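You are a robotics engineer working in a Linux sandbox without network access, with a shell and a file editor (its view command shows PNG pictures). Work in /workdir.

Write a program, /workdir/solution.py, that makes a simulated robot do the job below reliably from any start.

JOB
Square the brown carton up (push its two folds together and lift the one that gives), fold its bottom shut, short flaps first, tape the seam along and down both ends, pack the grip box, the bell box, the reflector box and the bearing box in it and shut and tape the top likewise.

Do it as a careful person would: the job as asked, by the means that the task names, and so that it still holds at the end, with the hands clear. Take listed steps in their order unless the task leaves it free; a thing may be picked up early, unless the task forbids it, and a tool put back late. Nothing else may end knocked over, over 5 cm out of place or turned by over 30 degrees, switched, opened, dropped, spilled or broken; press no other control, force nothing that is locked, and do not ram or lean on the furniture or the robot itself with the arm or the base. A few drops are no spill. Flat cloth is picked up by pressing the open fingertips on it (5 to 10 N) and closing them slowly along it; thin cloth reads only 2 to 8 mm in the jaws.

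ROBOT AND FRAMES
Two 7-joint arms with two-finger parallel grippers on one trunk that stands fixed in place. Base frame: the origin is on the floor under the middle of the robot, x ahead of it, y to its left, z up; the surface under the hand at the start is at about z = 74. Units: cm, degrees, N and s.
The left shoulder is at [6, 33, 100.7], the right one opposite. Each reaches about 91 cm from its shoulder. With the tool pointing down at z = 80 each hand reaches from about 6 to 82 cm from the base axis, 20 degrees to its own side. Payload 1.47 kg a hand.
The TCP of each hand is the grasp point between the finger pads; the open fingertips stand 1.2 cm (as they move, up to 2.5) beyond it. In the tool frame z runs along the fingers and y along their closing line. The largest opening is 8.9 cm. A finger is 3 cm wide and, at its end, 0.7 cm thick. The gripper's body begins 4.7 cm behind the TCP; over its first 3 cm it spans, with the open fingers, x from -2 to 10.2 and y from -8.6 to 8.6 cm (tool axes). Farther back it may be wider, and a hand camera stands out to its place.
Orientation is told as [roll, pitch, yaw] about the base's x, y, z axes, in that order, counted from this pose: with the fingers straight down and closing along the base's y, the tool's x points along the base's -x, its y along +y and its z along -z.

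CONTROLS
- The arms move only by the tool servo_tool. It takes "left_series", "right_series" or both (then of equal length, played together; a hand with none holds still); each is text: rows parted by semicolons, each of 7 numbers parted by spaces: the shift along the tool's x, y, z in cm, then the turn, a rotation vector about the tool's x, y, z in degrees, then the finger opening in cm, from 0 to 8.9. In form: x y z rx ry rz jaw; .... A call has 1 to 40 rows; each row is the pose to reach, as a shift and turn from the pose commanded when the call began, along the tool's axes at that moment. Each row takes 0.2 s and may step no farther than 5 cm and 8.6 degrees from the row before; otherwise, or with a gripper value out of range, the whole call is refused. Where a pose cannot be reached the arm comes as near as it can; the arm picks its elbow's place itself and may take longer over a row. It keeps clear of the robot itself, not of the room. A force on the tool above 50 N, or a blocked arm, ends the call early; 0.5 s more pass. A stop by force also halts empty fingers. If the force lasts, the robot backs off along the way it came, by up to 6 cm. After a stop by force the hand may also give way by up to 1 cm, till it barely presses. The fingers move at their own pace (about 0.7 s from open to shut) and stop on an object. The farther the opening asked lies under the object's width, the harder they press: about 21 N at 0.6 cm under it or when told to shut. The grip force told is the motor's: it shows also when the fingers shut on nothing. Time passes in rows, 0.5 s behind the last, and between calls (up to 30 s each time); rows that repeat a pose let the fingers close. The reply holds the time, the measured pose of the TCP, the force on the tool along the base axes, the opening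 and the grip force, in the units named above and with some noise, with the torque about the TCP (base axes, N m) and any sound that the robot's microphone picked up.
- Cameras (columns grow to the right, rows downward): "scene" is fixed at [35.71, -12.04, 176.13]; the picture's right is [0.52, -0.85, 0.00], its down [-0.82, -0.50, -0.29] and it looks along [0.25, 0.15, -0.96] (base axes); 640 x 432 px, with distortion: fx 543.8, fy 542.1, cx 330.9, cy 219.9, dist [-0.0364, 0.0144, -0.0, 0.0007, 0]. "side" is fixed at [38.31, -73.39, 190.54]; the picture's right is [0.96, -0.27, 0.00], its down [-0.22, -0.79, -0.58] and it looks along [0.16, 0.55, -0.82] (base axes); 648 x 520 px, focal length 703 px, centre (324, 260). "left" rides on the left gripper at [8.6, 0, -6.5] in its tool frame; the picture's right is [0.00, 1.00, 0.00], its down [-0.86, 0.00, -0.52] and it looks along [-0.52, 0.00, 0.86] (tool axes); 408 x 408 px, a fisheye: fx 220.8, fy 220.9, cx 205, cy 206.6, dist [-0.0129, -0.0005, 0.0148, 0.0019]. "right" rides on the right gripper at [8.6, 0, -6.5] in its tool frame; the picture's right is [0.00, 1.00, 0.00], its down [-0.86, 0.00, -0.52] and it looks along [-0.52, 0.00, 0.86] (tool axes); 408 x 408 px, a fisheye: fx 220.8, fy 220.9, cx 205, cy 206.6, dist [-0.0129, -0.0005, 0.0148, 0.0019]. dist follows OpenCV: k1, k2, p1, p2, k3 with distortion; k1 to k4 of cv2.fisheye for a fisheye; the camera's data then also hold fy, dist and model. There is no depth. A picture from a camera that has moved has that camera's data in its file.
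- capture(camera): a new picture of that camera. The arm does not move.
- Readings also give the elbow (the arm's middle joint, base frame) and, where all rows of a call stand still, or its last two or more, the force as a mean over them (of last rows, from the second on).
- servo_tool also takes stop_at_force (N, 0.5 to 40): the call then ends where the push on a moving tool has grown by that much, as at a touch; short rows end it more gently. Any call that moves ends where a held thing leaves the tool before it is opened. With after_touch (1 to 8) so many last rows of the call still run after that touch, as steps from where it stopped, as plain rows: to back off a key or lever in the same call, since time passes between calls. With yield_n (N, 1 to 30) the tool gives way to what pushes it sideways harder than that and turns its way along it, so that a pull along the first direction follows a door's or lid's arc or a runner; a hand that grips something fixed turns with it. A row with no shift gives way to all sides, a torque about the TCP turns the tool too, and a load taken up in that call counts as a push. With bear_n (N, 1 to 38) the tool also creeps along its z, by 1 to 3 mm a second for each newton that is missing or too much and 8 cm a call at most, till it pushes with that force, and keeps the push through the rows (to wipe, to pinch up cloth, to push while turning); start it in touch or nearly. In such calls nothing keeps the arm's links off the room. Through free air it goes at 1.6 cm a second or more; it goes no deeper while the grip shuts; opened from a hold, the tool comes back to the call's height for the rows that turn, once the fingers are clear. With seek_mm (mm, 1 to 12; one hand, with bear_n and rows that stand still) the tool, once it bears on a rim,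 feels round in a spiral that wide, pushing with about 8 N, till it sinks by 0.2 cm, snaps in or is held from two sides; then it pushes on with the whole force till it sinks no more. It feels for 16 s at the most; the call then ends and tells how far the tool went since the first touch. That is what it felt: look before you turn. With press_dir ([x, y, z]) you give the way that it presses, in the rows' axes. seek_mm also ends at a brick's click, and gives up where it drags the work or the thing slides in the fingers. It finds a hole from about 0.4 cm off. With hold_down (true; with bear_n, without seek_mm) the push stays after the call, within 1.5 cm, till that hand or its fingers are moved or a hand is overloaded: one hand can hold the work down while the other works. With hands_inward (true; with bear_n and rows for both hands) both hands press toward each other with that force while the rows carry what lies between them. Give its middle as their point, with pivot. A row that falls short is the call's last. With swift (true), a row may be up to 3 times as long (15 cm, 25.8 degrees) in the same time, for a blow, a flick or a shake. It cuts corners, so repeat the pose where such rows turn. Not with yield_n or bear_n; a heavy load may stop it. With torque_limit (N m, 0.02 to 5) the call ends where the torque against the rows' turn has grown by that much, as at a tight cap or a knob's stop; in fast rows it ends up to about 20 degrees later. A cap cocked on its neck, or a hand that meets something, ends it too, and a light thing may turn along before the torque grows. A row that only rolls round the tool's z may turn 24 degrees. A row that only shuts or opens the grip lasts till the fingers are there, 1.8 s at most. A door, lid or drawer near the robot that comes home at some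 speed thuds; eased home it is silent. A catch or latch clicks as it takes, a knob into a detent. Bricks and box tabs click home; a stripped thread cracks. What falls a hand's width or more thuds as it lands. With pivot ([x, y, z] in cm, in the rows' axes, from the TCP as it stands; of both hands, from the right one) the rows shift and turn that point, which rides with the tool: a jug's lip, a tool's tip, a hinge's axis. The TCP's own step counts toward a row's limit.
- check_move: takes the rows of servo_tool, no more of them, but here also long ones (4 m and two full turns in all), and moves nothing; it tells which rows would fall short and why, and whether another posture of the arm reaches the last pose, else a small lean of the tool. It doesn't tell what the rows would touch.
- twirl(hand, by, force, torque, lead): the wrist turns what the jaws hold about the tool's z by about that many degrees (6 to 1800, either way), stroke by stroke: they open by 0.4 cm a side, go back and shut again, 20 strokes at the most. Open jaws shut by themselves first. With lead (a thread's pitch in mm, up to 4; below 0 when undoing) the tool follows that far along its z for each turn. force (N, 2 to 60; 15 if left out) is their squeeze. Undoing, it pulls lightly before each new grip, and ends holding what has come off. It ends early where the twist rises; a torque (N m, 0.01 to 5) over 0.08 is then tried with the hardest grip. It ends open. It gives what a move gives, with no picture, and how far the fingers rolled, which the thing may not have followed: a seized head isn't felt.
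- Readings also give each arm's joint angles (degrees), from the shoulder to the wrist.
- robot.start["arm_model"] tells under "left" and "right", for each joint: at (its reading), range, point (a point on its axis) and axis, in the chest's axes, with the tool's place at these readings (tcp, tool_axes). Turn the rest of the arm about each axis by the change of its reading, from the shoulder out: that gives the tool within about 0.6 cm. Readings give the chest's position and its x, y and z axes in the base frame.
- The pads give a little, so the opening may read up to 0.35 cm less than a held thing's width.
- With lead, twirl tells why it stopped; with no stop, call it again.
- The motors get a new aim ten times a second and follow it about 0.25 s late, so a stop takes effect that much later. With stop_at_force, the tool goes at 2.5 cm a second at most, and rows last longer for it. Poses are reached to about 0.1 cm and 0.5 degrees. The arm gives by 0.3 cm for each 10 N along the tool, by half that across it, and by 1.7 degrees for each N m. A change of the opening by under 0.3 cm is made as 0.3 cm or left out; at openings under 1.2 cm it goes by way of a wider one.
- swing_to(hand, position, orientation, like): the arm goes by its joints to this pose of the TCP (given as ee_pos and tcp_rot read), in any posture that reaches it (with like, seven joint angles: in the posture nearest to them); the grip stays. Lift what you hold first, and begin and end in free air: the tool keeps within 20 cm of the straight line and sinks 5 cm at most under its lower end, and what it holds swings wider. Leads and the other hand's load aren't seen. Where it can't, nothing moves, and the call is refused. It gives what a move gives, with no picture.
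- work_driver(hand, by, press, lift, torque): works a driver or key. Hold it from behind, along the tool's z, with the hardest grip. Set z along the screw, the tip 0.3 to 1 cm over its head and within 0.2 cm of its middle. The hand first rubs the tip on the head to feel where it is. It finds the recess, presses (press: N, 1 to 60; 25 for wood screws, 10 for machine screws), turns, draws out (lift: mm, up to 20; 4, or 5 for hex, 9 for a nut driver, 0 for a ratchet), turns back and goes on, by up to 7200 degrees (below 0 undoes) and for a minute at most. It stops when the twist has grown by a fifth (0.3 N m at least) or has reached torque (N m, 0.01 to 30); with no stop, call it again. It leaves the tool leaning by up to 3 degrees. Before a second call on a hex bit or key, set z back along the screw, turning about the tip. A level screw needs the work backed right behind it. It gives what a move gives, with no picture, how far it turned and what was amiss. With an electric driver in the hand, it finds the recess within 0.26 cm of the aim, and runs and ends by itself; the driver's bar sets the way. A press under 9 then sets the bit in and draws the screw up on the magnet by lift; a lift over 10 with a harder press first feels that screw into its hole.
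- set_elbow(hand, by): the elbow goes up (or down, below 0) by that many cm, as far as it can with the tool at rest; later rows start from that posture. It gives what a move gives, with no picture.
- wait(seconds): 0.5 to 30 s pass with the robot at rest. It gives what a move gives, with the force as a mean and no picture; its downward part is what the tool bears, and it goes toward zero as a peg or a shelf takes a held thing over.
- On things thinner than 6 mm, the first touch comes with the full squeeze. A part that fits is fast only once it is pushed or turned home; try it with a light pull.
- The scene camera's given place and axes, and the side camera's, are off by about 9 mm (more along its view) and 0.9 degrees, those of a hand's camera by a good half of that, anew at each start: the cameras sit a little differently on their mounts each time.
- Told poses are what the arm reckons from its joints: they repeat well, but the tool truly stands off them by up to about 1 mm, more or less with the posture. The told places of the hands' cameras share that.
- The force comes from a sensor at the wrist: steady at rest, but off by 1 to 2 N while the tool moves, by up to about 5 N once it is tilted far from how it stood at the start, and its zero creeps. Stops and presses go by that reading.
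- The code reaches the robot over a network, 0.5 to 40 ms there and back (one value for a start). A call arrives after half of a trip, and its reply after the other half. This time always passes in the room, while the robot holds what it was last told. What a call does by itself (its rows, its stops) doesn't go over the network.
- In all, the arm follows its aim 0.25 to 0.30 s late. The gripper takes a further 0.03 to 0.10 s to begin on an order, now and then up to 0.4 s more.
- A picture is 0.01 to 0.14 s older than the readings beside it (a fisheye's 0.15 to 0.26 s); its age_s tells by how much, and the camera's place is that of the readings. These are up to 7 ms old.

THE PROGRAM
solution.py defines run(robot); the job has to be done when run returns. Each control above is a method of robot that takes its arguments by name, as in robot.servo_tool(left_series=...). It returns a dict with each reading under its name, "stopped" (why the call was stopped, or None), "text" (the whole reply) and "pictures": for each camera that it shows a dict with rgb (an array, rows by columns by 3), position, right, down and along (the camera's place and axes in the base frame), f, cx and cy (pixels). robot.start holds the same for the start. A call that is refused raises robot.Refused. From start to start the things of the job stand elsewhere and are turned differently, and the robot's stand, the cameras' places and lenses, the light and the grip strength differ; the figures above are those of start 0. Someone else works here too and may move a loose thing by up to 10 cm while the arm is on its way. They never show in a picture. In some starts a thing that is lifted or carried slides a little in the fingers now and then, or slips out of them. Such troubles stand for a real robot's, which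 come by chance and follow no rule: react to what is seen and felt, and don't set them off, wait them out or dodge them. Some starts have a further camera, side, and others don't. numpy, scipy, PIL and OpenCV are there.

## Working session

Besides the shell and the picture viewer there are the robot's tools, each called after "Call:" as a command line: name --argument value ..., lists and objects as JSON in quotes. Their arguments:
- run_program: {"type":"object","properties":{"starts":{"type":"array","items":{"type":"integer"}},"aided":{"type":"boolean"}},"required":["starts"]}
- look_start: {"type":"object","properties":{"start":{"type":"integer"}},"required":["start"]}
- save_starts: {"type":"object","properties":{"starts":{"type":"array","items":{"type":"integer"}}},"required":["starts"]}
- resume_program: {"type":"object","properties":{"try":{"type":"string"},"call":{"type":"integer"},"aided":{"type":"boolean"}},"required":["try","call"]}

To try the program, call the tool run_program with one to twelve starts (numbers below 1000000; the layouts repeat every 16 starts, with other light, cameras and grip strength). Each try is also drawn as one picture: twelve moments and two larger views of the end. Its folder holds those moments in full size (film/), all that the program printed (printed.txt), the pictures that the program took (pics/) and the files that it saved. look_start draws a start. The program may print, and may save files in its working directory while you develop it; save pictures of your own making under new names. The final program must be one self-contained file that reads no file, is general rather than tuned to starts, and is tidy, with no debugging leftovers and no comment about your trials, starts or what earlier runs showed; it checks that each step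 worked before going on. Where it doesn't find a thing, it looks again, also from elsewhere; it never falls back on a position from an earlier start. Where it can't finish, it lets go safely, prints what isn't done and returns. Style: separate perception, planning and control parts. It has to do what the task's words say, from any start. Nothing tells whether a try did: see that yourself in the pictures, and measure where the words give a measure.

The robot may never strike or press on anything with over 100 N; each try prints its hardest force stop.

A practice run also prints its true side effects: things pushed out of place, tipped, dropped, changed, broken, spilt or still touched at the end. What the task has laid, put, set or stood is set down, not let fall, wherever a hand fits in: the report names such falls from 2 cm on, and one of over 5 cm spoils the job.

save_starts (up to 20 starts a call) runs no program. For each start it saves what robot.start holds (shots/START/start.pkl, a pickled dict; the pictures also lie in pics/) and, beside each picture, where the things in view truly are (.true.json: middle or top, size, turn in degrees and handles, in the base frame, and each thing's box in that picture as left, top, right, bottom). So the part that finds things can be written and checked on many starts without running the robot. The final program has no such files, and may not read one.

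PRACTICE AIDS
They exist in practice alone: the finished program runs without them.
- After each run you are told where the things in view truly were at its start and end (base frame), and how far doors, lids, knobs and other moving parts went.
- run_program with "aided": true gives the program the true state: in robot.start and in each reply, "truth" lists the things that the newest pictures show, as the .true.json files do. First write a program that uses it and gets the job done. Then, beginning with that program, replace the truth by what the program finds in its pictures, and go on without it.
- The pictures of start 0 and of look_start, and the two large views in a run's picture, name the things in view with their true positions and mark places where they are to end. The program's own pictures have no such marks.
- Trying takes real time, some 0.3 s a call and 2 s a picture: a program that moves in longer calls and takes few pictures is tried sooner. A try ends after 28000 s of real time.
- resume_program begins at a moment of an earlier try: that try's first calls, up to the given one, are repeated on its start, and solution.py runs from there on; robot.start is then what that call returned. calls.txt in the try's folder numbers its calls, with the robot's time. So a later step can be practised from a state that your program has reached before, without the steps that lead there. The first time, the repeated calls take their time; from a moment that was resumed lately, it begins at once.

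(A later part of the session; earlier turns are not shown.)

```bash
cd /workdir; cat dev/src/d_kin.py dev/src/e_plan.py
```

```text
# ======================================================================================
# Planning: arm postures
# ======================================================================================

ARM_LENGTH, WRIST_BACK, WRIST_ASIDE = 63.8, 24.7, 7.6
CAMERA_IN_TOOL = vec(8.6, 0, -6.5)
PARKED_WRIST = {'left': vec(36, 36, 130), 'right': vec(36, -42, 130)}


class ArmModel:
    """Kinematics of one arm, used to pick a posture that lasts through a whole path."""

    REST = np.radians([0, 25, 0, 105, 0, 70, 0])

    def __init__(self, hand, start):
        model, chest, frame = start['arm_model'][hand], vec(*start['chest position']), np.transpose(start['chest axes'])
        self.hand = hand
        self.zero = np.radians(model['at'])
        self.low, self.high = np.radians(model['range']).T
        self.points = np.array(model['point']) @ frame.T + chest
        self.shoulder = self.points[0]
        self.axes = np.array([unit(frame @ a) for a in model['axis']])
        self.tcp = frame @ model['tcp'] + chest
        u, _, v = np.linalg.svd(frame @ np.array(model['tool_axes']).T)
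        self.tool = u @ v
        self.skew = np.array([np.cross(np.eye(3), a) for a in self.axes])

    def spare(self, places, pointing):
        """How much reach is left, outward or inward, with the TCP at these places and the tool pointing so."""
        wrist = places - WRIST_BACK * pointing - self.shoulder
        length, along = np.linalg.norm(wrist, axis=-1), (wrist * pointing).sum(-1)
        stretch = np.hypot(np.sqrt(np.abs(length ** 2 - along ** 2)) - WRIST_ASIDE, along)
        return np.minimum(ARM_LENGTH - stretch, length - 24)

    def within_reach(self, pose, margin=1.0):
        """The pose, drawn toward the shoulder as far as it has to be."""
        for _ in range(6):
            lack = margin - self.spare(pose.p, pose.R[:, 2])
            if lack > 0:
                pose = shifted(pose, lack * unit(level(self.shoulder + 25 * X - pose.p + WRIST_BACK * pose.R[:, 2])))
        return pose

    def forward(self, q):
        """Tool place, tool axes, joint points and joint axes for each row of joint angles."""
        turn = np.tile(np.eye(3), (len(q), 1, 1))
        shift = np.zeros((len(q), 3))
        points, axes = [], []
        for i in range(7):
            points.append(turn @ self.points[i] + shift)
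            axes.append(turn @ self.axes[i])
            d = (q[:, i] - self.zero[i])[:, None, None]
            turn = turn @ (np.eye(3) + np.sin(d) * self.skew[i] + (1 - np.cos(d)) * (self.skew[i] @ self.skew[i]))
            shift = points[-1] - turn @ self.points[i]
        return turn @ self.tcp + shift, turn @ self.tool, np.stack(points, 1), np.stack(axes, 1)

    def solve(self, q, pose, rounds, settle):
        """Moves each row of joint angles toward the pose; gives the rows and what they miss by."""
        for step in range(rounds + 1):
            tcp, tool, points, axes = self.forward(q)
            turn = Rotation.from_matrix(pose.R @ tool.transpose(0, 2, 1)).as_rotvec()
            miss = np.hstack([(pose.p - tcp) / 30, turn])
            if step == rounds:
                return q, 30 * np.linalg.norm(miss, axis=1)
            jac = np.concatenate([np.cross(axes, tcp[:, None] - points) / 30, axes], 2).transpose(0, 2, 1)
            inverse = jac.transpose(0, 2, 1) @ np.linalg.inv(jac @ jac.transpose(0, 2, 1) + 1e-3 * np.eye(6))
            wish = np.zeros_like(q)
            if step < rounds - 4:
                wish[:, :3] = settle * (self.REST[:3] - q[:, :3]) * [0.3, 0.3, 1]
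            dq = wish + (inverse @ (miss - (jac @ wish[..., None])[..., 0])[..., None])[..., 0]
            dq *= np.minimum(1, 0.35 / (np.abs(dq).max(1, keepdims=True) + 1e-9))
            q = np.clip(q + dq, self.low, self.high)

    def posture(self, path, now=None):
        """The joint angles at the parking place from which the path is followed best, and the strain of that.

        The strain grows as poses are missed, as joints come near their limits and as the wrist comes straight.
        """
        start, path = parked(self.hand, path[0]), [self.within_reach(pose, 0) for pose in thinned(path, 5, 15)]
        transit, work = (between({self.hand: poses[0]}, {self.hand: poses}, 8, 20)[self.hand]
                         for poses in ([start, path[0]], path))
        seeds = np.array([self.REST + np.radians([0, 0, 0, 0, a, b, c])
                          for a in (-120, -60, 0, 60, 120) for b in (0, -100) for c in (-120, 0, 120)])
        first, worst = self.solve(seeds, start, 40, 0.3)
        q, room, bends = first, np.full(len(first), np.pi), []
        for pose in transit + work:
            q, miss = self.solve(q, pose, 7, 0.1)
            worst = np.maximum(worst, miss)
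            room = np.minimum(room, np.delete(np.minimum(q - self.low, self.high - q), 3, 1).min(1))
            bends.append(q[:, 5])
        bends = np.array(bends[len(transit):])
        room = np.minimum(room, 2.5 * np.maximum(bends * np.sign(bends[0]), 0).min(0))
        strain = 50 * np.maximum(worst - 0.1, 0) + 20 * np.maximum(0.45 - room, 0)
        cost = strain + np.abs(first - self.REST) @ [0.6, 0.6, 0.8, 0, 0.3, 0.1, 0.05]
        if now is not None:
            cost += np.abs(first - np.radians(now)) @ [0, 0, 0, 0, 0.2, 0.1, 0.1]
        self.debug = (np.degrees(first[cost.argmin()]).round(), np.degrees(q[cost.argmin()]).round(), round(worst[cost.argmin()], 2), round(np.degrees(room[cost.argmin()])), cost.min())  #DEV
        return np.degrees(first[cost.argmin()]), strain[cost.argmin()]


def parked(hand, pose):
    """The pose with the same orientation in free air above the hand's own side."""
    return pose._replace(p=PARKED_WRIST[hand] + WRIST_BACK * pose.R[:, 2])


def view_pose(eye, target, up, jaw=8.8):
    """The pose that puts the hand's camera at eye, with the target clear of the fingers in its picture."""
    R = axes_from(target - eye, up) @ rot(Y, 13)
    return Pose(eye - R @ CAMERA_IN_TOOL, R, jaw)


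# ======================================================================================
# Planning: the hands' paths for each step
# ======================================================================================
# A plan maps the names of its stages to the poses of each hand in that stage. It is drawn up in the frame
# of the thing that is worked on. A carton's x runs along its long walls, to the end that the left hand takes.

def finger_length(jaw):
    """How far the fingertips stand beyond the TCP."""
    return math.sqrt(5.5 ** 2 - (jaw / 2 - 0.85) ** 2) - 2.95


def hand_points(jaw):
    """Points on the outside of a hand, in its tool frame."""
    tip, half = finger_length(jaw), jaw / 2
    link = [np.interp(jaw, (0, 5, 8.9), values) for values in ((5.1, 7.2, 8.4), (-3.7, -5.1, -6.8))]
    side = [(x, half + y, tip + z) for x in (-1.5, 1.5) for y, z in ((0.7, 0), (1.3, -1.2), (1.3, -4.3))]
    side += [(-0.8, *link), (0.8, *link), (-2, 4.7, -4.7), (3.3, 4.7, -4.7), (-3.2, 4.5, -12), (3.7, 4.5, -12),
             (-5.6, 1.6, -8), (-5.6, 1.6, -10), (-5.6, 1.6, -12), (9.3, 1.3, -6.5), (11, 1.3, -8.3), (-3, 3, -18),
             (3, 3, -18), (-4, 4, -25), (4, 4, -25)]
    return np.vstack([side, np.multiply(side, [1, -1, 1])])


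def touching(point, normal, R, jaw=0.0):
    """The pose in which the fingertips, centred over point, just touch the plane with that normal."""
    stand_off = 1.5 * abs(R[:, 0] @ normal) + (jaw / 2 + 0.65) * abs(R[:, 1] @ normal)
    return Pose(point + stand_off * normal - finger_length(jaw) * R[:, 2], R, jaw)


def leaning(toward, lean, camera):
    """Tool axes with the fingers down, the wrist leaning toward one side and the camera on another."""
    return axes_from(-Z * cos(lean) - toward * sin(lean), camera)


def tipped(pose, toward, angle):
    """The pose with its wrist tipped toward a side, about the pads."""
    R = rot(np.cross(Z, toward), angle) @ pose.R
    return Pose(pose.p + 1.5 * (pose.R[:, 2] - R[:, 2]), R, pose.jaw)


def both(pose_of, values):
    """A stage with pose_of(hand, *value) for each hand and value."""
    return {hand: [pose_of(hand, *value) for value in values] for hand in HANDS}


def plan_at(spot, plan):
    return {name: {hand: [spot.pose(pose) for pose in poses] for hand, poses in stage.items()}
            for name, stage in plan.items()}


def paths_of(*plans):
    paths = {}
    for plan in plans:
        for stage in plan.values():
            for hand, poses in stage.items():
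                paths.setdefault(hand, []).extend(poses)
    return paths


def offset(stage, shifts):
    return {hand: [shifted(pose, shifts[hand]) for pose in poses] for hand, poses in stage.items()}


def slide_plans(start, goal):
    """Two fingertips press on the flat carton and slide it from one spot to another (in the base frame)."""
    def plan(lean):
        def pose(hand, share, up):
            toward = heading(180 - 25 * SIDE[hand])
            point = start.toward(goal, share).point(vec(10 * SIDE[hand], 0, TABLE + 2 * CARD + up))
            return touching(point, Z, leaning(toward, lean, -toward))

        return {'over': both(pose, [(0, 11)]), 'near': both(pose, [(0, 1.5)]), 'press': both(pose, [(0, 0)]),
                'slide': both(pose, [(k, 0) for k in np.linspace(0, 1, 13)]), 'away': both(pose, [(1, 9)])}

    return [plan(lean) for lean in (10, 22, 34)]


def stop_pose(fold, corner, push=0.0):
    """The left fingers as a stop at the carton's low fold; they lean away as the wall rises."""
    lean = np.interp(corner, (30, 95), (4, 45))
    R = leaning(X, lean, -Y)
    edge = vec(fold + CARD * sin(min(corner, 90)) - push, 0, TABLE + 0.12 + 1.3 * sin(lean))
    return Pose(edge + 0.65 * (X * cos(lean) - Z * sin(lean)) - finger_length(0) * R[:, 2], R, 0.0)


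def high_fold(fold, corner):
    return vec(fold - LONG - SHORT * cos(corner) - CARD * sin(corner), 0, TABLE + CARD + SHORT * sin(corner))


def lift_pose(fold, corner, push=0.0):
    """The right fingers against the fold that rises."""
    R = leaning(-X, 4, -Y)
    edge = high_fold(fold, corner) + X * (push + 1.3 * min(cos(corner), 0)) - Z * np.interp(corner, (2, 40), (0.65, 1.3))
    return Pose(edge - 0.65 * X - finger_length(0) * R[:, 2], R, 0.0)


def cradle_pose(fold, corner, down=0.0, inward=0.0):
    """The right fingers astride the fold that rises, so that they can take it on past square."""
    jaw, lean = 5.0, np.interp(corner, (100, 150), (25, 8))
    R = leaning(-X, lean, -Y)
    over = jaw / cos(lean) if corner < 90 - lean else jaw * (cos(lean) + sin(lean) * cos(corner) / sin(corner))
    tip = high_fold(fold, corner) + X * (max(over, 3.0) + inward) + Z * (CARD - down)
    return Pose(tip - jaw / 2 * (X * cos(lean) + Z * sin(lean)) - finger_length(jaw) * R[:, 2], R, jaw)


OPENING_SHIFT = 11.0


def opening_plan(squeeze=1.8):
    """Pushes the flat carton's folds together and lifts the right one, while both move to the right."""
    def pose(hand, corner, push, up=0.0):
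        fold = FOLD - OPENING_SHIFT * (1 - cos(min(corner, 90)))
        return shifted((stop_pose if hand == 'left' else lift_pose)(fold, corner, push), up * Z)

    def arc(corners):
        return both(pose, [(c, np.interp(c, (8, 15, 25, 70), (squeeze, 0.6, 0.2, 0))) for c in corners])

    back = [lift_pose(FOLD - OPENING_SHIFT, corner) for corner in steps(100, 30, 7)]
    return {'over': both(pose, [(2, -1.3, 11)]), 'near': both(pose, [(2, -1.3, 2)]), 'down': both(pose, [(2, -1.3)]),
            'push': both(pose, [(2, 1.0)]), 'give': arc(steps(2, 20, 0.75)), 'raise': arc(steps(20, 100, 4)),
            'ease': {'right': back},
            'away': {'left': [shifted(pose('left', 100, -2), 10 * Z)], 'right': [shifted(back[-1], 9 * Z - 2 * X)]}}


def overbend_plan(fold, corner):
    """Bends the half open carton well past square, so that it springs back to square."""
    def pose(hand, angle):
        down = np.interp(angle, (50, 95, 110, 135), (0, 0.5, 0.5, 0.3))
        return stop_pose(fold, angle) if hand == 'left' else cradle_pose(fold, angle, down)

    def beside(gap, up):
        return {'left': [shifted(stop_pose(fold, corner, -gap), up * Z)],
                'right': [cradle_pose(fold, corner, -up, -gap)]}

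    last = cradle_pose(fold, 88, -0.2)
    return {'over': beside(1.5, 10), 'near': beside(1.5, 3), 'down': beside(1, 0),
            'raise': both(pose, [(c,) for c in [corner, *steps(corner, 95, 4)]]),
            'leave': {'left': [shifted(pose('left', 95), shift) for shift in (vec(3, 0, 2), vec(9, 0, 16))]},
            'bend': {'right': [pose('right', c) for c in steps(95, 136, 4)]},
            'ease': {'right': [cradle_pose(fold, c, -0.2) for c in steps(132, 88, 4)]},
            'away': {'right': [shifted(last, 8 * Z - 4 * X)]}}


def tumble_plan(blocks, attitude, out, half, grasp, tilt, first, cameras):
    """Both hands squeeze two opposite walls and turn the carton a quarter round about the line between them.

    out is the left wall's normal and grasp a point of the carton on that line. The hands stand tilt degrees
    off the line, at first toward the direction that lies first degrees round from straight up.
    """
    def pose(hand, share, gap, up):
        normal, lean, camera = out * SIDE[hand], rot(out, first + share * 90) @ Z, cameras[hand]
        R, turn = axes_from(-normal * cos(tilt) - lean * sin(tilt), camera * lean), rot(out, share * 90) @ attitude
        tips = (rest_height(blocks, turn) + up) * Z + turn @ grasp + normal * (half + gap)
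        return Pose(tips - finger_length(5) * R[:, 2] - 1.5 * camera * R[:, 0], R, 5.0)

    return {'over': both(pose, [(0, 3, 10)]), 'near': both(pose, [(0, 2, 0)]),
            'squeeze': both(pose, [(0, -0.6, 0)]),
            'turn': both(pose, [(k, -0.6, 1.0) for k in np.linspace(0, 1, 19)]),
            'lower': both(pose, [(1, -0.6, 0)]), 'loose': both(pose, [(1, 2, 0)]), 'away': both(pose, [(1, 4, 10)])}


def stand_up_plans():
    return [tumble_plan(carton_blocks(90), LYING, X, LONG / 2 + CARD, 0 * Z, tilt, first, dict.fromkeys(HANDS, -1))
            for tilt in (35, 45) for first in (-45, -57)]


ON_END = rot(-Y, 90)


def flip_plans(attitude):
    """A quarter turn for the carton with one end shut; on its way, its open end points to the robot."""
    grasp = -2.2 * Z * (attitude is ON_END)
    return [tumble_plan(carton_blocks(90, (90,) * 4), attitude, -Y, SHORT / 2 + CARD, grasp, tilt, first,
                        {'left': camera, 'right': -1})
            for tilt in (35, 45) for first in (-50, -62, -72) for camera in (-1, 1)]


def flap_pose(hinge, out, R, angle, radius=4.8, gap=0.0, inside=False):
    """Closed fingertips on a flap that has turned inward by angle about its hinge."""
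    normal = (out * cos(angle) + Z * sin(angle)) * (-1 if inside else 1)
    return touching(hinge + (Z * cos(angle) - out * sin(angle)) * radius + normal * (CARD / 2 + gap), normal, R)


def folding_plan(pose, start, end, back):
    """Both hands take their flaps from start to end and let them come back; pose(hand, angle, radius, gap)."""
< truncated lines 297-484 >
...."""
    down = tipped(spot.pose(box_pose(box, tilt, TRAY_FLOOR, box.size[1] + 1.7)), toward, lean)
    near, over = shifted(down, 3.5 * Z), tipped(shifted(down, 19 * Z), toward, 12)
    return {'over': {'left': [over]}, 'near': {'left': [near]}, 'down': {'left': [down]},
            'lift': {'left': [pose._replace(jaw=0.0) for pose in (near, over)]}}


def put_plan(box, tilt, roll, place):
    """Sets a box down at a place in the carton; the wrist rolls toward the robot, and leans more higher up."""
    def pose(up, jaw=0.0):
        return tipped(place.pose(box_pose(box, tilt, CARTON_FLOOR + up, jaw)), X, roll)

    loose = box.size[1] + 0.9
    above = tipped(pose(18.5), X - Y, 14)
    stages = {'above': [above], 'in': [pose(6.5)], 'set': [pose(box.size[1] / 2 * sin(abs(roll)))],
              'rise': [pose(3.2, loose)], 'away': [pose(6.5, loose), above._replace(jaw=loose)]}
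    return {name: {'left': poses} for name, poses in stages.items()}


def room_inside(poses):
    """How near a hand comes to the walls of the open carton and to its flaps, the long ones flared."""
    points = swept(poses)
    above = points[:, 2] - wall_middle(True) - LONG_HINGE
    beside = SHORT / 2 - np.abs(points[:, 1])
    beside = np.maximum(np.maximum(beside, beside * cos(FLARE) + above * sin(FLARE)), above - FLAP * cos(FLARE))
    return min(beside.min(), np.maximum(LONG / 2 - np.abs(points[:, 0]), above - FLAP).min())


def push_plans(thing, home):
    """Closed fingers push a box, given as its block, along the carton's floor to its home.

    The wrist leans toward the robot, more or less, and rolls as far aside as gives the hand most room.
    """
    def plan(lean, roll):
        def pose(x, up):
            R = rot(Y, max(0, lean * (1 - x / 4))) @ leaning(-Y, roll, Y)
            return Pose(vec(x, across, CARTON_FLOOR + 0.55 * height + up) - finger_length(0) * R[:, 2], R, 0.0)

        over = tipped(pose(0, 18), X - Y, 10)
        stages = {'over': [over], 'near': [pose(0, 7), pose(behind, 3)], 'down': [pose(behind, 0)],
                  'push': [pose(end, 0)], 'away': [pose(end - 2 * way, 0.5), pose(0, 5), over]}
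        return {name: {'left': poses} for name, poses in stages.items()}

    way, (start, across, _), height = np.sign(home), thing.centre, 2 * thing.half[2]
    half = np.abs(thing.axes[0]) @ thing.half
    behind, end = start - way * (half + 1.9), home - way * half - (1.25 if way > 0 else -0.6)
    return [max((plan(lean, roll) for roll in range(0, 31, 2)),
                key=lambda plan: room_inside(plan['down']['left'] + plan['push']['left'])) for lean in (6, 9, 13)]


def free_places(box, packed):
    """Places to set a box down in the carton beside the packed blocks, each after its cost."""
    def cost(place):
        points = np.vstack([place.point(body), place.point(fingers), place._replace(x=slot.home or place.x).point(body)])
        gap = min([(SHORT - length) / 2 - abs(place.y)] + [gap_beside(thing, points) for thing in packed])
        return 4 * math.exp(-gap / 0.3) + min(abs(place.y - slot.across), 3) + abs(place.x - slot.set_at[0]) / 2

    slot, (length, width, _) = SLOTS[box.name], box.size
    body, fingers = rectangle(length, width), rectangle(3, width + 3.2)
    places = [min((Spot(x, y, 90) for y in np.arange(-28, 29) * 0.15), key=cost) for x in slot.set_at]
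    return [(cost(place), place) for place in places]


def put_choices(box, tilt, places):
    """The ways to put a box in with the hand at this tilt, each after its cost."""
    def tightness(plan):
        jaw = plan['rise']['left'][0].jaw
        room = room_inside([plan[name]['left'][0]._replace(jaw=jaw) for name in ('set', 'rise', 'in')])
        return 4 * math.exp(-room / 0.5)

    for roll in (-5, 0, 8):
        plans = [put_plan(box, tilt, roll, place) for _, place in places]
        costs = [cost + tightness(plan) for (cost, _), plan in zip(places, plans)]
        if min(costs) < 9:
            yield min(costs) + tilt / 60 + abs(roll) / 10, plans[np.argmin(costs)]


def inside_view():
    """The left hand's camera looks straight down into the carton."""
    return view_pose(vec(1, -1, CARTON_FLOOR + 29), vec(0, 0, CARTON_FLOOR), Y)


# ======================================================================================
# Planning: where to work, and which way
# ======================================================================================

HERE = Spot(0, 0, 0)
SHUT_SIZE, FLARED_SIZE = vec(LONG + 0.7, SHORT + 0.7, 20), vec(LONG + 0.7, SHORT + 0.7 + 2 * FLAP * sin(FLARE), 14)


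def swept(poses, held=None):
    """Points on a hand at these poses, and on what it carries (given in its tool frame)."""
    return np.vstack([pose.p + part @ pose.R.T for pose in poses for part in (hand_points(pose.jaw), held)
                      if part is not None])


def key_poses(plan, hand):
    return [pose for stage in plan.values() for poses in [stage.get(hand, [])] for pose in poses[:0:-4] + poses[:1]]


def berth(points, size, spots):
    """The cost of the points' nearness to a carton of this size, for each of its spots."""
    spots, points = np.atleast_2d(spots), points[points[:, 2] < TABLE + size[2] + 1]
    local = (points[:, :2] @ [1, 1j] - spots[:, :2] @ [[1], [1j]]) * np.exp(-1j * np.radians(spots[:, 2:]))
    apart = np.maximum(np.abs(local.real) - size[0] / 2, np.abs(local.imag) - size[1] / 2).min(1, initial=5)
    return 10 * np.exp(-np.maximum(apart, -3) / 0.7)


class Planner:
    """Weighs plans by the arms' reach and by how near they come to other things."""

    def __init__(self, models, bench):
        self.models, self.bench = models, bench

    def crowding(self, points, spots, ignore=()):
        return 20 * np.exp(-self.bench.clearance(points, spots, ignore) / 0.7)

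    def overhang(self, points, spots):
        reach = (np.exp(1j * np.radians(spots[:, 2:])) * (points[:, :2] @ [1, 1j])).real.min(1)
        return np.exp(np.minimum(self.bench.edge - spots[:, 0] - reach, 9))

    def cost(self, plan, spots, held=None, ignore=()):
        """The plan's cost at each of the spots."""
        spots = np.atleast_2d(np.asarray(spots, float))
        turns = Rotation.from_euler('z', spots[:, 2:], degrees=True).as_matrix()
        total = np.zeros(len(spots))
        for hand in HANDS:
            poses = key_poses(plan, hand)
            if poses:
                places, pointing = (np.einsum('nij,mj->nmi', turns, part)
                                    for part in ([pose.p for pose in poses], [pose.R[:, 2] for pose in poses]))
                spare = self.models[hand].spare(places + level(spots)[:, None], pointing).min(1)
                total += 6 * np.exp(-np.maximum(spare, -12) / 1.2) + self.crowding(swept(poses, held), spots, ignore)
        return total

    def least(self, plans, spots, **more):
        """The cost of the best of the plans at each spot; the earlier ones are preferred."""
        return np.min([self.cost(plan, spots, **more) + 0.1 * i for i, plan in enumerate(plans)], 0)

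    def cheapest(self, costs, plans_of):
        """The number of the cheapest option, counting the joints' strain over its plans in the base frame."""
        best, least = None, 100
        for i in np.argsort(costs)[:30]:
            if costs[i] < least:
                strain = sum(self.models[hand].posture(path)[1] for hand, path in paths_of(*plans_of(i)).items())
                if strain < 40 and costs[i] + strain < least:
                    best, least = i, costs[i] + strain
        print('  costs', np.round(costs, 1) if len(costs) < 14 else '', 'chose', best, round(least, 1))  #DEV
        if best is None:
            raise Failed('it is out of reach')
        return best

    def rank(self, plans, spot, then=(), **more):
        """The number of the best of the plans at a spot, with those that the hands follow after it."""
        costs = [self.cost(plan, spot, **more)[0] + 0.1 * i for i, plan in enumerate(plans)]
        return self.cheapest(costs, lambda i: (plan_at(spot, plans[i]), *then))

    def choose(self, plans, spot, **more):
        """The best of the plans, in the base frame."""
        return plan_at(spot, plans[self.rank(plans, spot, **more)])

    def _search(self, cost, low, high):
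        """The spot of least cost within these bounds, by ever finer grids."""
        best, half = np.add(low, high) / 2, np.subtract(high, low) / 2
        for count in (13, 7):
            grid = np.stack(np.meshgrid(*[np.linspace(-1, 1, count)] * 3), -1).reshape(-1, 3)
            spots = np.clip(best + grid * half, low, high)
            best, half = spots[cost(spots).argmin()], half * 2 / (count - 1)
        return Spot(*best)

    def opening_spot(self, flat):
        """Where the flat carton is best squared, stood up and has its short flaps folded."""
        fold = FOLD - OPENING_SHIFT
        outline = rectangle(2 * FOLD, 2 * (LONG_HINGE + FLAP))
        opening, overbend, stand_ups = opening_plan(), overbend_plan(fold, 30), stand_up_plans()
        shorts = short_flap_plans(wall_middle(False))[:1]

        def cost(spots):
            tube = spots + [(fold - LONG / 2) * heading(yaw) for yaw in spots[:, 2]]
            parts = [self.cost(opening, spots), self.cost(overbend, spots), self.least(stand_ups, tube),
                     self.least(shorts, tube), self.overhang(rectangle(LONG + 2, SHORT + 2), tube),
                     self.crowding(outline, spots),
                     np.max([self.crowding(outline, flat + k * (spots - flat)) for k in (0.25, 0.5, 0.75)], 0) / 4,
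                     np.array([flat.apart(Spot(*spot)) for spot in spots]) / 10]
            self.parts = parts  #DEV
            return sum(parts)

        best = self._search(cost, (self.bench.edge + 7, flat.y - 12, 70), (self.bench.edge + 25, flat.y + 12, 130))
        stay, move = cost(np.array([flat, best]))
        print('opening spot', np.round([flat, best], 1).tolist(), np.round(self.parts, 1).T.tolist())  #DEV
        return flat if stay < move + 1.5 else best

    def work_spot(self, near, spots_of):
        """Where the carton is best taped, turned over and packed, with the other things at their spots."""
        middles = wall_middle(False), wall_middle(True)
        steps_there = [flip_plans(STANDING), flip_plans(ON_END), flare_plans(middles[1]), short_flap_plans(middles[1]),
                       long_flap_plans(middles[0], 0), long_flap_plans(middles[1], -FLARE),
                       first_hold_plans(top_of(middles[0])), second_hold_plans(top_of(middles[0]))]
        tapes = [tape_plans(top_of(middle)) for middle in middles]
        pushes = [push_plans(*box_blocks(slot.set_at[0], slot.across, 90, *box.size, floor=0), slot.home)
                  for box in BOXES for slot in [SLOTS[box.name]] if slot.home]

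        def cost(spots):
            parts = [self.least(plans, spots) for plans in steps_there]
            parts += [self.least(plans, spots, held=HELD_GUN, ignore=['tape gun']) for plans in tapes]
            parts += [np.min([costs for costs, _ in self._takings(spots_of['tape gun'], spots)], 0)]
            parts += [np.min([costs for costs, *_ in self._packings(box, spots_of[box.name], (), spots)], 0)
                      for box in BOXES]
            parts += [self.least(plans, spots, ignore=self.bench.layers) for plans in pushes]
            parts += [self.overhang(rectangle(LONG + 3, SHORT + 3), spots),
                      self.crowding(rectangle(LONG + 4, SHORT + 1), spots)]
            self.parts = parts  #DEV
            return sum(parts)

        best = self._search(cost, (self.bench.edge + 9, near.y - 14, 175), (self.bench.edge + 27, near.y + 16, 223))
        cost(np.array([best])); print('work spot', np.round(best, 1), np.round(self.parts, 1).T.tolist())  #DEV
        return best

    def _takings(self, spot, cartons):
        """The ways to take the gun from its spot, each after its costs for these spots of the carton."""
        for i, plan in enumerate(plan_at(spot, plan) for plan in gun_plans()):
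            yield (self.cost(plan, HERE, HELD_GUN, ['tape gun']) + 0.1 * i
                   + berth(swept(key_poses(plan, 'right'), HELD_GUN), SHUT_SIZE, cartons)), plan

    def taking(self, spot, carton, then):
        """The best plan to take the gun from its spot, with the plan that the hand follows after it."""
        costs, plans = zip(*self._takings(spot, carton.spot))
        return plans[self.cheapest(np.ravel(costs), lambda i: (plans[i], then))]

    def _picks(self, box, tilt, spot, cartons):
        """The ways to pick a box up at this tilt, each after its costs for these spots of the carton."""
        toward = level(self.models['left'].shoulder - spot.centre)
        for turn in range(0, 360, 90 if box.size[0] == box.size[1] else 180):
            plans = [pick_plan(box, tilt, spot._replace(yaw=spot.yaw + turn), toward, lean) for lean in (0, 6, 12)]
            costs = [self.cost(plan, HERE, ignore=['tray', box.name])[0] + 0.7 * i for i, plan in enumerate(plans)]
            plan = plans[np.argmin(costs)]
            yield min(costs) + berth(swept(key_poses(plan, 'left')), FLARED_SIZE, cartons), plan

    def _packings(self, box, spot, packed, cartons):
        """The pairs of plans to pick a box up and put it in, each after its costs for these spots of the carton."""
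        places = free_places(box, packed)
        for tilt in range(0, 29, 4):
            puts = [(room + self.cost(plan, cartons, ignore=self.bench.layers), plan)
                    for room, plan in put_choices(box, tilt, places)]
            for picking, pick in self._picks(box, tilt, spot, cartons) if puts else ():
                yield from ((picking + putting, pick, put) for putting, put in puts)

    def packing(self, box, spot, packed, carton):
        """The best plans to pick a box up (in the base frame) and to put it in (in the carton's)."""
        options = list(self._packings(box, spot, packed, carton.spot))
        if not options:
            raise Failed('there is no room for it')
        best = self.cheapest([costs[0] for costs, *_ in options],
                             lambda i: (options[i][1], plan_at(carton.spot, options[i][2])))
        return options[best][1:]

    def way(self, start, goal):
        """Spots by which the standing carton is slid and turned from start to goal, clear of other things."""
        shares = np.linspace(0, 1, 16)
        ways = [np.array([Spot(*start.toward(goal, k ** late)[:2], start.toward(goal, k).yaw) for k in shares])
                + np.sin(np.pi * shares)[:, None] * [0, aside, 0] for late in (1, 3, 0.4) for aside in (0, -3, 3)]
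        outline = rectangle(LONG + 1, SHORT + 1)
        costs = [(self.crowding(outline, way) + self.overhang(outline, way)).sum() + 0.2 * i for i, way in enumerate(ways)]
        return [Spot(*spot) for spot in ways[np.argmin(costs)]]
```

```bash
cd /workdir; sed -n 184,378p dev/src/e_plan.py
```

```text
def folding_plan(pose, start, end, back):
    """Both hands take their flaps from start to end and let them come back; pose(hand, angle, radius, gap)."""
    ease = both(pose, [(angle,) for angle in steps(end, back, 8)])
    return {'over': both(pose, [(start, 11, 2.5)]), 'near': both(pose, [(start, 4.8, 1.8)]),
            'fold': both(pose, [(angle,) for angle in steps(start - 15, end, 5)]), 'ease': ease,
            'away': {hand: [shifted(poses[-1], 8 * Z)] for hand, poses in ease.items()}}


def short_flap_plans(middle):
    """Bends the short flaps far in, so that they rest level. The first plan is for a carton that stands
    crosswise; in the others the right hand reaches over it to the far flap."""
    def plan(leans, twists, aside):
        def pose(hand, angle, *more):
            out = X * SIDE[hand]
            R = leaning(out, np.interp(angle, (0, 90, 150), leans[hand]), rot(Z, twists[hand]) @ out)
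            R = rot(X, aside * SIDE[hand]) @ R
            return flap_pose(out * (LONG + CARD) / 2 + Z * (middle + SHORT_HINGE), out, R, angle, *more)
        return folding_plan(pose, 0, 151, 70)

    return [plan(dict.fromkeys(HANDS, (20, 25, 20)), dict.fromkeys(HANDS, 0), 0),
            *[plan({'left': (25, 32, 22), 'right': leans}, {'left': 30, 'right': 0}, 8)
              for leans in ((-12, 0, 0), (-22, -5, -5), (-32, -10, -10))]]


def long_hinge(hand, middle):
    out = -Y * SIDE[hand]
    return out * (SHORT + CARD) / 2 + Z * (middle + LONG_HINGE), out


def long_flap_plans(middle, start):
    def plan(toward):
        def pose(hand, *more):
            hinge, out = long_hinge(hand, middle)
            return flap_pose(hinge, out, axes_from(-Z - 0.9 * out - toward[hand] * X, -X), *more)
        return folding_plan(pose, start, 95, 35)

    return [plan({'left': left, 'right': right}) for left, right in ((0, 0), (0.45, 0), (0.3, 0.3))]


def flare_plans(middle):
    """Bends the long flaps outward, which gives a hand room inside the carton."""
    def plan(toward):
        def pose(hand, angle, radius=5.5, gap=0.0):
            hinge, out = long_hinge(hand, middle)
            return flap_pose(hinge, out, axes_from(-Z - 0.5 * out - toward[hand] * X, -X), angle, radius, gap, True)
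        ease = both(pose, [(angle,) for angle in steps(-105, -35, 8)])
        return {'over': both(pose, [(0, 11, 1.6)]), 'near': both(pose, [(0, 5.5, 2.3)]),
                'fold': both(pose, [(angle,) for angle in steps(20, -105, 5)]), 'ease': ease,
                'away': {hand: [shifted(poses[-1], 8 * Z)] for hand, poses in ease.items()}}

    return [plan({'left': left, 'right': right}) for left, right in ((0, 0), (0.4, 0), (0.3, 0.3))]


def pinch_pose(middle, up=0.0, jaw=0.0):
    """The right hand's grip on the upright long flap on its side."""
    return Pose(vec(0, (SHORT + CARD) / 2, middle + LONG_HINGE + FLAP - 1.4 + up), axes_from(-Z, -X), jaw)


def pinch_plan(middle, way):
    """Takes the standing carton by a flap along these spots (in the base frame)."""
    return {'over': {'right': [way[0].pose(pinch_pose(middle, 7, 4.5))]},
            'down': {'right': [way[0].pose(pinch_pose(middle, 0, 4.5))]},
            'slide': {'right': [spot.pose(pinch_pose(middle)) for spot in way]},
            'away': {'right': [way[-1].pose(pinch_pose(middle, up, 4.5)) for up in (0, 7)]}}


def hold_plans(top, along, bearings):
    """The left hand's open fingertips press both long flaps flat; its wrist leans toward one of the bearings."""
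    def plan(toward):
        R = leaning(toward, 48, -toward)
        over, near, press = (touching(vec(along, 0, top + up), Z, R, 6.0) for up in (11, 5.5, -1.7))
        return {'over': {'left': [over]}, 'near': {'left': [near]}, 'press': {'left': [press]},
                'away': {'left': [shifted(near, toward * 3 - 2 * Y), shifted(over, toward * 3 - 10 * Y)]}}

    return [plan(heading(angle)) for angle in bearings]


def first_hold_plans(top):
    return hold_plans(top, 4.5, (-25, 0, -45, 20))


def second_hold_plans(top):
    return hold_plans(top, -3.0, (-65, -45, -85))


# The right hand takes the gun by the front of its handle and at a slant, which gives the pads most leverage.
GRASP = Pose(vec(4.6, 0, 3.1), axes_from(-Z, X) @ rot(Y, 25), 0.0)
GUN_POINTS = np.array([(x + r * cos(a), y + r * sin(a), z) for x, y, r in ((*HUB[:2], ROLL_RADIUS), (*ROLLER[:2], 1.2))
                       for a in range(0, 360, 45) for z in (0, GUN_HEIGHT)])
FIRST_PITCH, LAST_PITCHES = 72, (28, 34, 40)
HELD_GUN = (GUN_POINTS - GRASP.p) @ GRASP.R


def holding(axes, point, place):
    """The hand's pose when the gun has these axes and this point of it is at that place."""
    return Pose(place + axes @ (GRASP.p - point), axes @ GRASP.R, 0.0)


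def slipped(pose, slip):
    """The hand's pose that makes up for the gun's slip: its shift and its pitch, in its own axes."""
    wanted = pose.R @ GRASP.R.T
    axes = wanted @ rot(Y, -slip[3])
    return Pose(pose.p - wanted @ GRASP.p + axes @ (GRASP.p - slip[:3]), axes @ GRASP.R, pose.jaw)


def rolling_axes(pitch):
    """The gun's axes as it is drawn along x, its handle leading and pitch degrees up."""
    return axes_from(Y, -X * cos(pitch) - Z * sin(pitch))


def gun_plans():
    """Takes the gun and tips it up about the rim of its roller; held flat, it would twist out of the pads."""
    def plan(swivel, share):
        turn = turn_between(np.eye(3), rot(Z, 180 + swivel) @ rolling_axes(35))
        foot, tipping = level(ROLLER), []
        for k in np.linspace(0, share, 17):
            axes = turned(np.eye(3), k * turn)
            rise = ROLLER_RADIUS * math.hypot(*axes[2, :2]) - 0.2 * (k > 0)
            tipping.append(holding(axes, foot, foot + Z * (TABLE + rise)))
        grasp = tipping[0]._replace(jaw=5.0)
        return {'over': {'right': [shifted(grasp, -16 * grasp.R[:, 2])]},
                'near': {'right': [shifted(grasp, -5 * grasp.R[:, 2])]}, 'down': {'right': [grasp]},
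                'tip': {'right': tipping}, 'away': {'right': [shifted(tipping[-1], 9 * Z - 3 * X)]}}

    return [plan(swivel, share) for swivel, share in ((0, 0.75), (-15, 0.72), (15, 0.75), (-30, 0.68), (-45, 0.66),
                                                      (-30, 0.6))]


Station = namedtuple('Station', 'centre normal pitch push')


def tape_track(top, last_pitch):
    """The roller's stations in four stretches: up the far end, along the seam, off its edge and down the near end.

    It pushes less on the ends, where more would prise the gun out of the jaws.
    """
    def station(along, height, angle, pitch, push):
        normal = vec(sin(angle), 0, cos(angle))
        return Station(vec(along, 0, top - 0.5 + height) + 1.8 * normal, normal, pitch, push)

    end = LONG / 2 - 0.25
    first = [station(-end, height, -90, FIRST_PITCH, 5.2) for height in np.linspace(-5, 0, 7)]
    first += [station(-end, 0, angle, FIRST_PITCH, 5.8) for angle in (-65, -40, -20)]
    first += [station(along, 0, 0, FIRST_PITCH, 7.5) for along in (-end, -8, -6, -4)]
    seam = [station(along, 0, 0, np.interp(along, (-4, 8), (FIRST_PITCH, last_pitch)), 6.5) for along in range(-2, 9, 2)]
    edge = [station(along, 0, 0, last_pitch, 6.0) for along in (9, 11.8)] + [station(end + 0.9, -0.1, 90, last_pitch, 0)]
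    last = [station(end - 0.1, height, 90, last_pitch, 5.2) for height in np.linspace(-0.3, -5.1, 7)]
    return first, seam, edge, last


def roller_pose(centre, pitch):
    return holding(rolling_axes(pitch), ROLLER, centre)


def roller_give(pitch):
    """How far the arm lets the roller give for each newton; most of it is the wrist's turning."""
    across = np.cross(Y, rolling_axes(pitch) @ (ROLLER - GRASP.p))
    return 0.03 * np.eye(3) + 5e-4 * np.outer(across, across)


def tape_plans(top):
    def plan(last_pitch):
        track = sum(tape_track(top, last_pitch), [])
        start, end = track[0].centre - 1.5 * X, track[-1].centre + 1.5 * X
        beside = vec(0, 17, top + 6)
        return {'beside': {'right': [roller_pose(beside, last_pitch), roller_pose(beside, FIRST_PITCH)]},
                'near': {'right': [roller_pose(place, FIRST_PITCH) for place in (vec(start[0], 0, top + 8), start)]},
                'roll': {'right': [roller_pose(station.centre, station.pitch) for station in track]},
                'away': {'right': [roller_pose(place, last_pitch) for place in (end, vec(end[0], 0, top + 4))]
                         + [roller_pose(beside, 50)]}}

    return [plan(pitch) for pitch in LAST_PITCHES]


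# The hand fits in only near the carton's middle, so a box that belongs at an end is set down there and pushed on.
# The tall bell box stays in the middle, out of the short flaps' way.
Slot = namedtuple('Slot', 'set_at across home')
SLOTS = {'grip box': Slot((-1.3, -1.6, -1.9), 0.3, -7.3), 'bell box': Slot((0.2, 0.7, -0.3, 1.2, -0.8), -3.6, None),
         'reflector box': Slot((1.8, 1.5, 2.1), 3.0, 7.2), 'bearing box': Slot((0, 0.5, -0.5, 1.0, -1.0), 3.0, None)}
FLARE = 54


def box_pose(box, tilt, floor, jaw):
    """The hand on a box, in the box's frame: the jaws close along y and the fingers tilt toward x."""
    R = leaning(-X, tilt, X)
    return Pose(Z * (floor + box.size[2] - 0.8) - (finger_length(box.size[1]) - 0.9) * R[:, 2], R, jaw)


def pick_plan(box, tilt, spot, toward, lean):
    """Takes a box from its spot (in the base frame); the wrist leans toward the shoulder, and more so higher up."""
    down = tipped(spot.pose(box_pose(box, tilt, TRAY_FLOOR, box.size[1] + 1.7)), toward, lean)
    near, over = shifted(down, 3.5 * Z), tipped(shifted(down, 19 * Z), toward, 12)
    return {'over': {'left': [over]}, 'near': {'left': [near]}, 'down': {'left': [down]},
            'lift': {'left': [pose._replace(jaw=0.0) for pose in (near, over)]}}
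```

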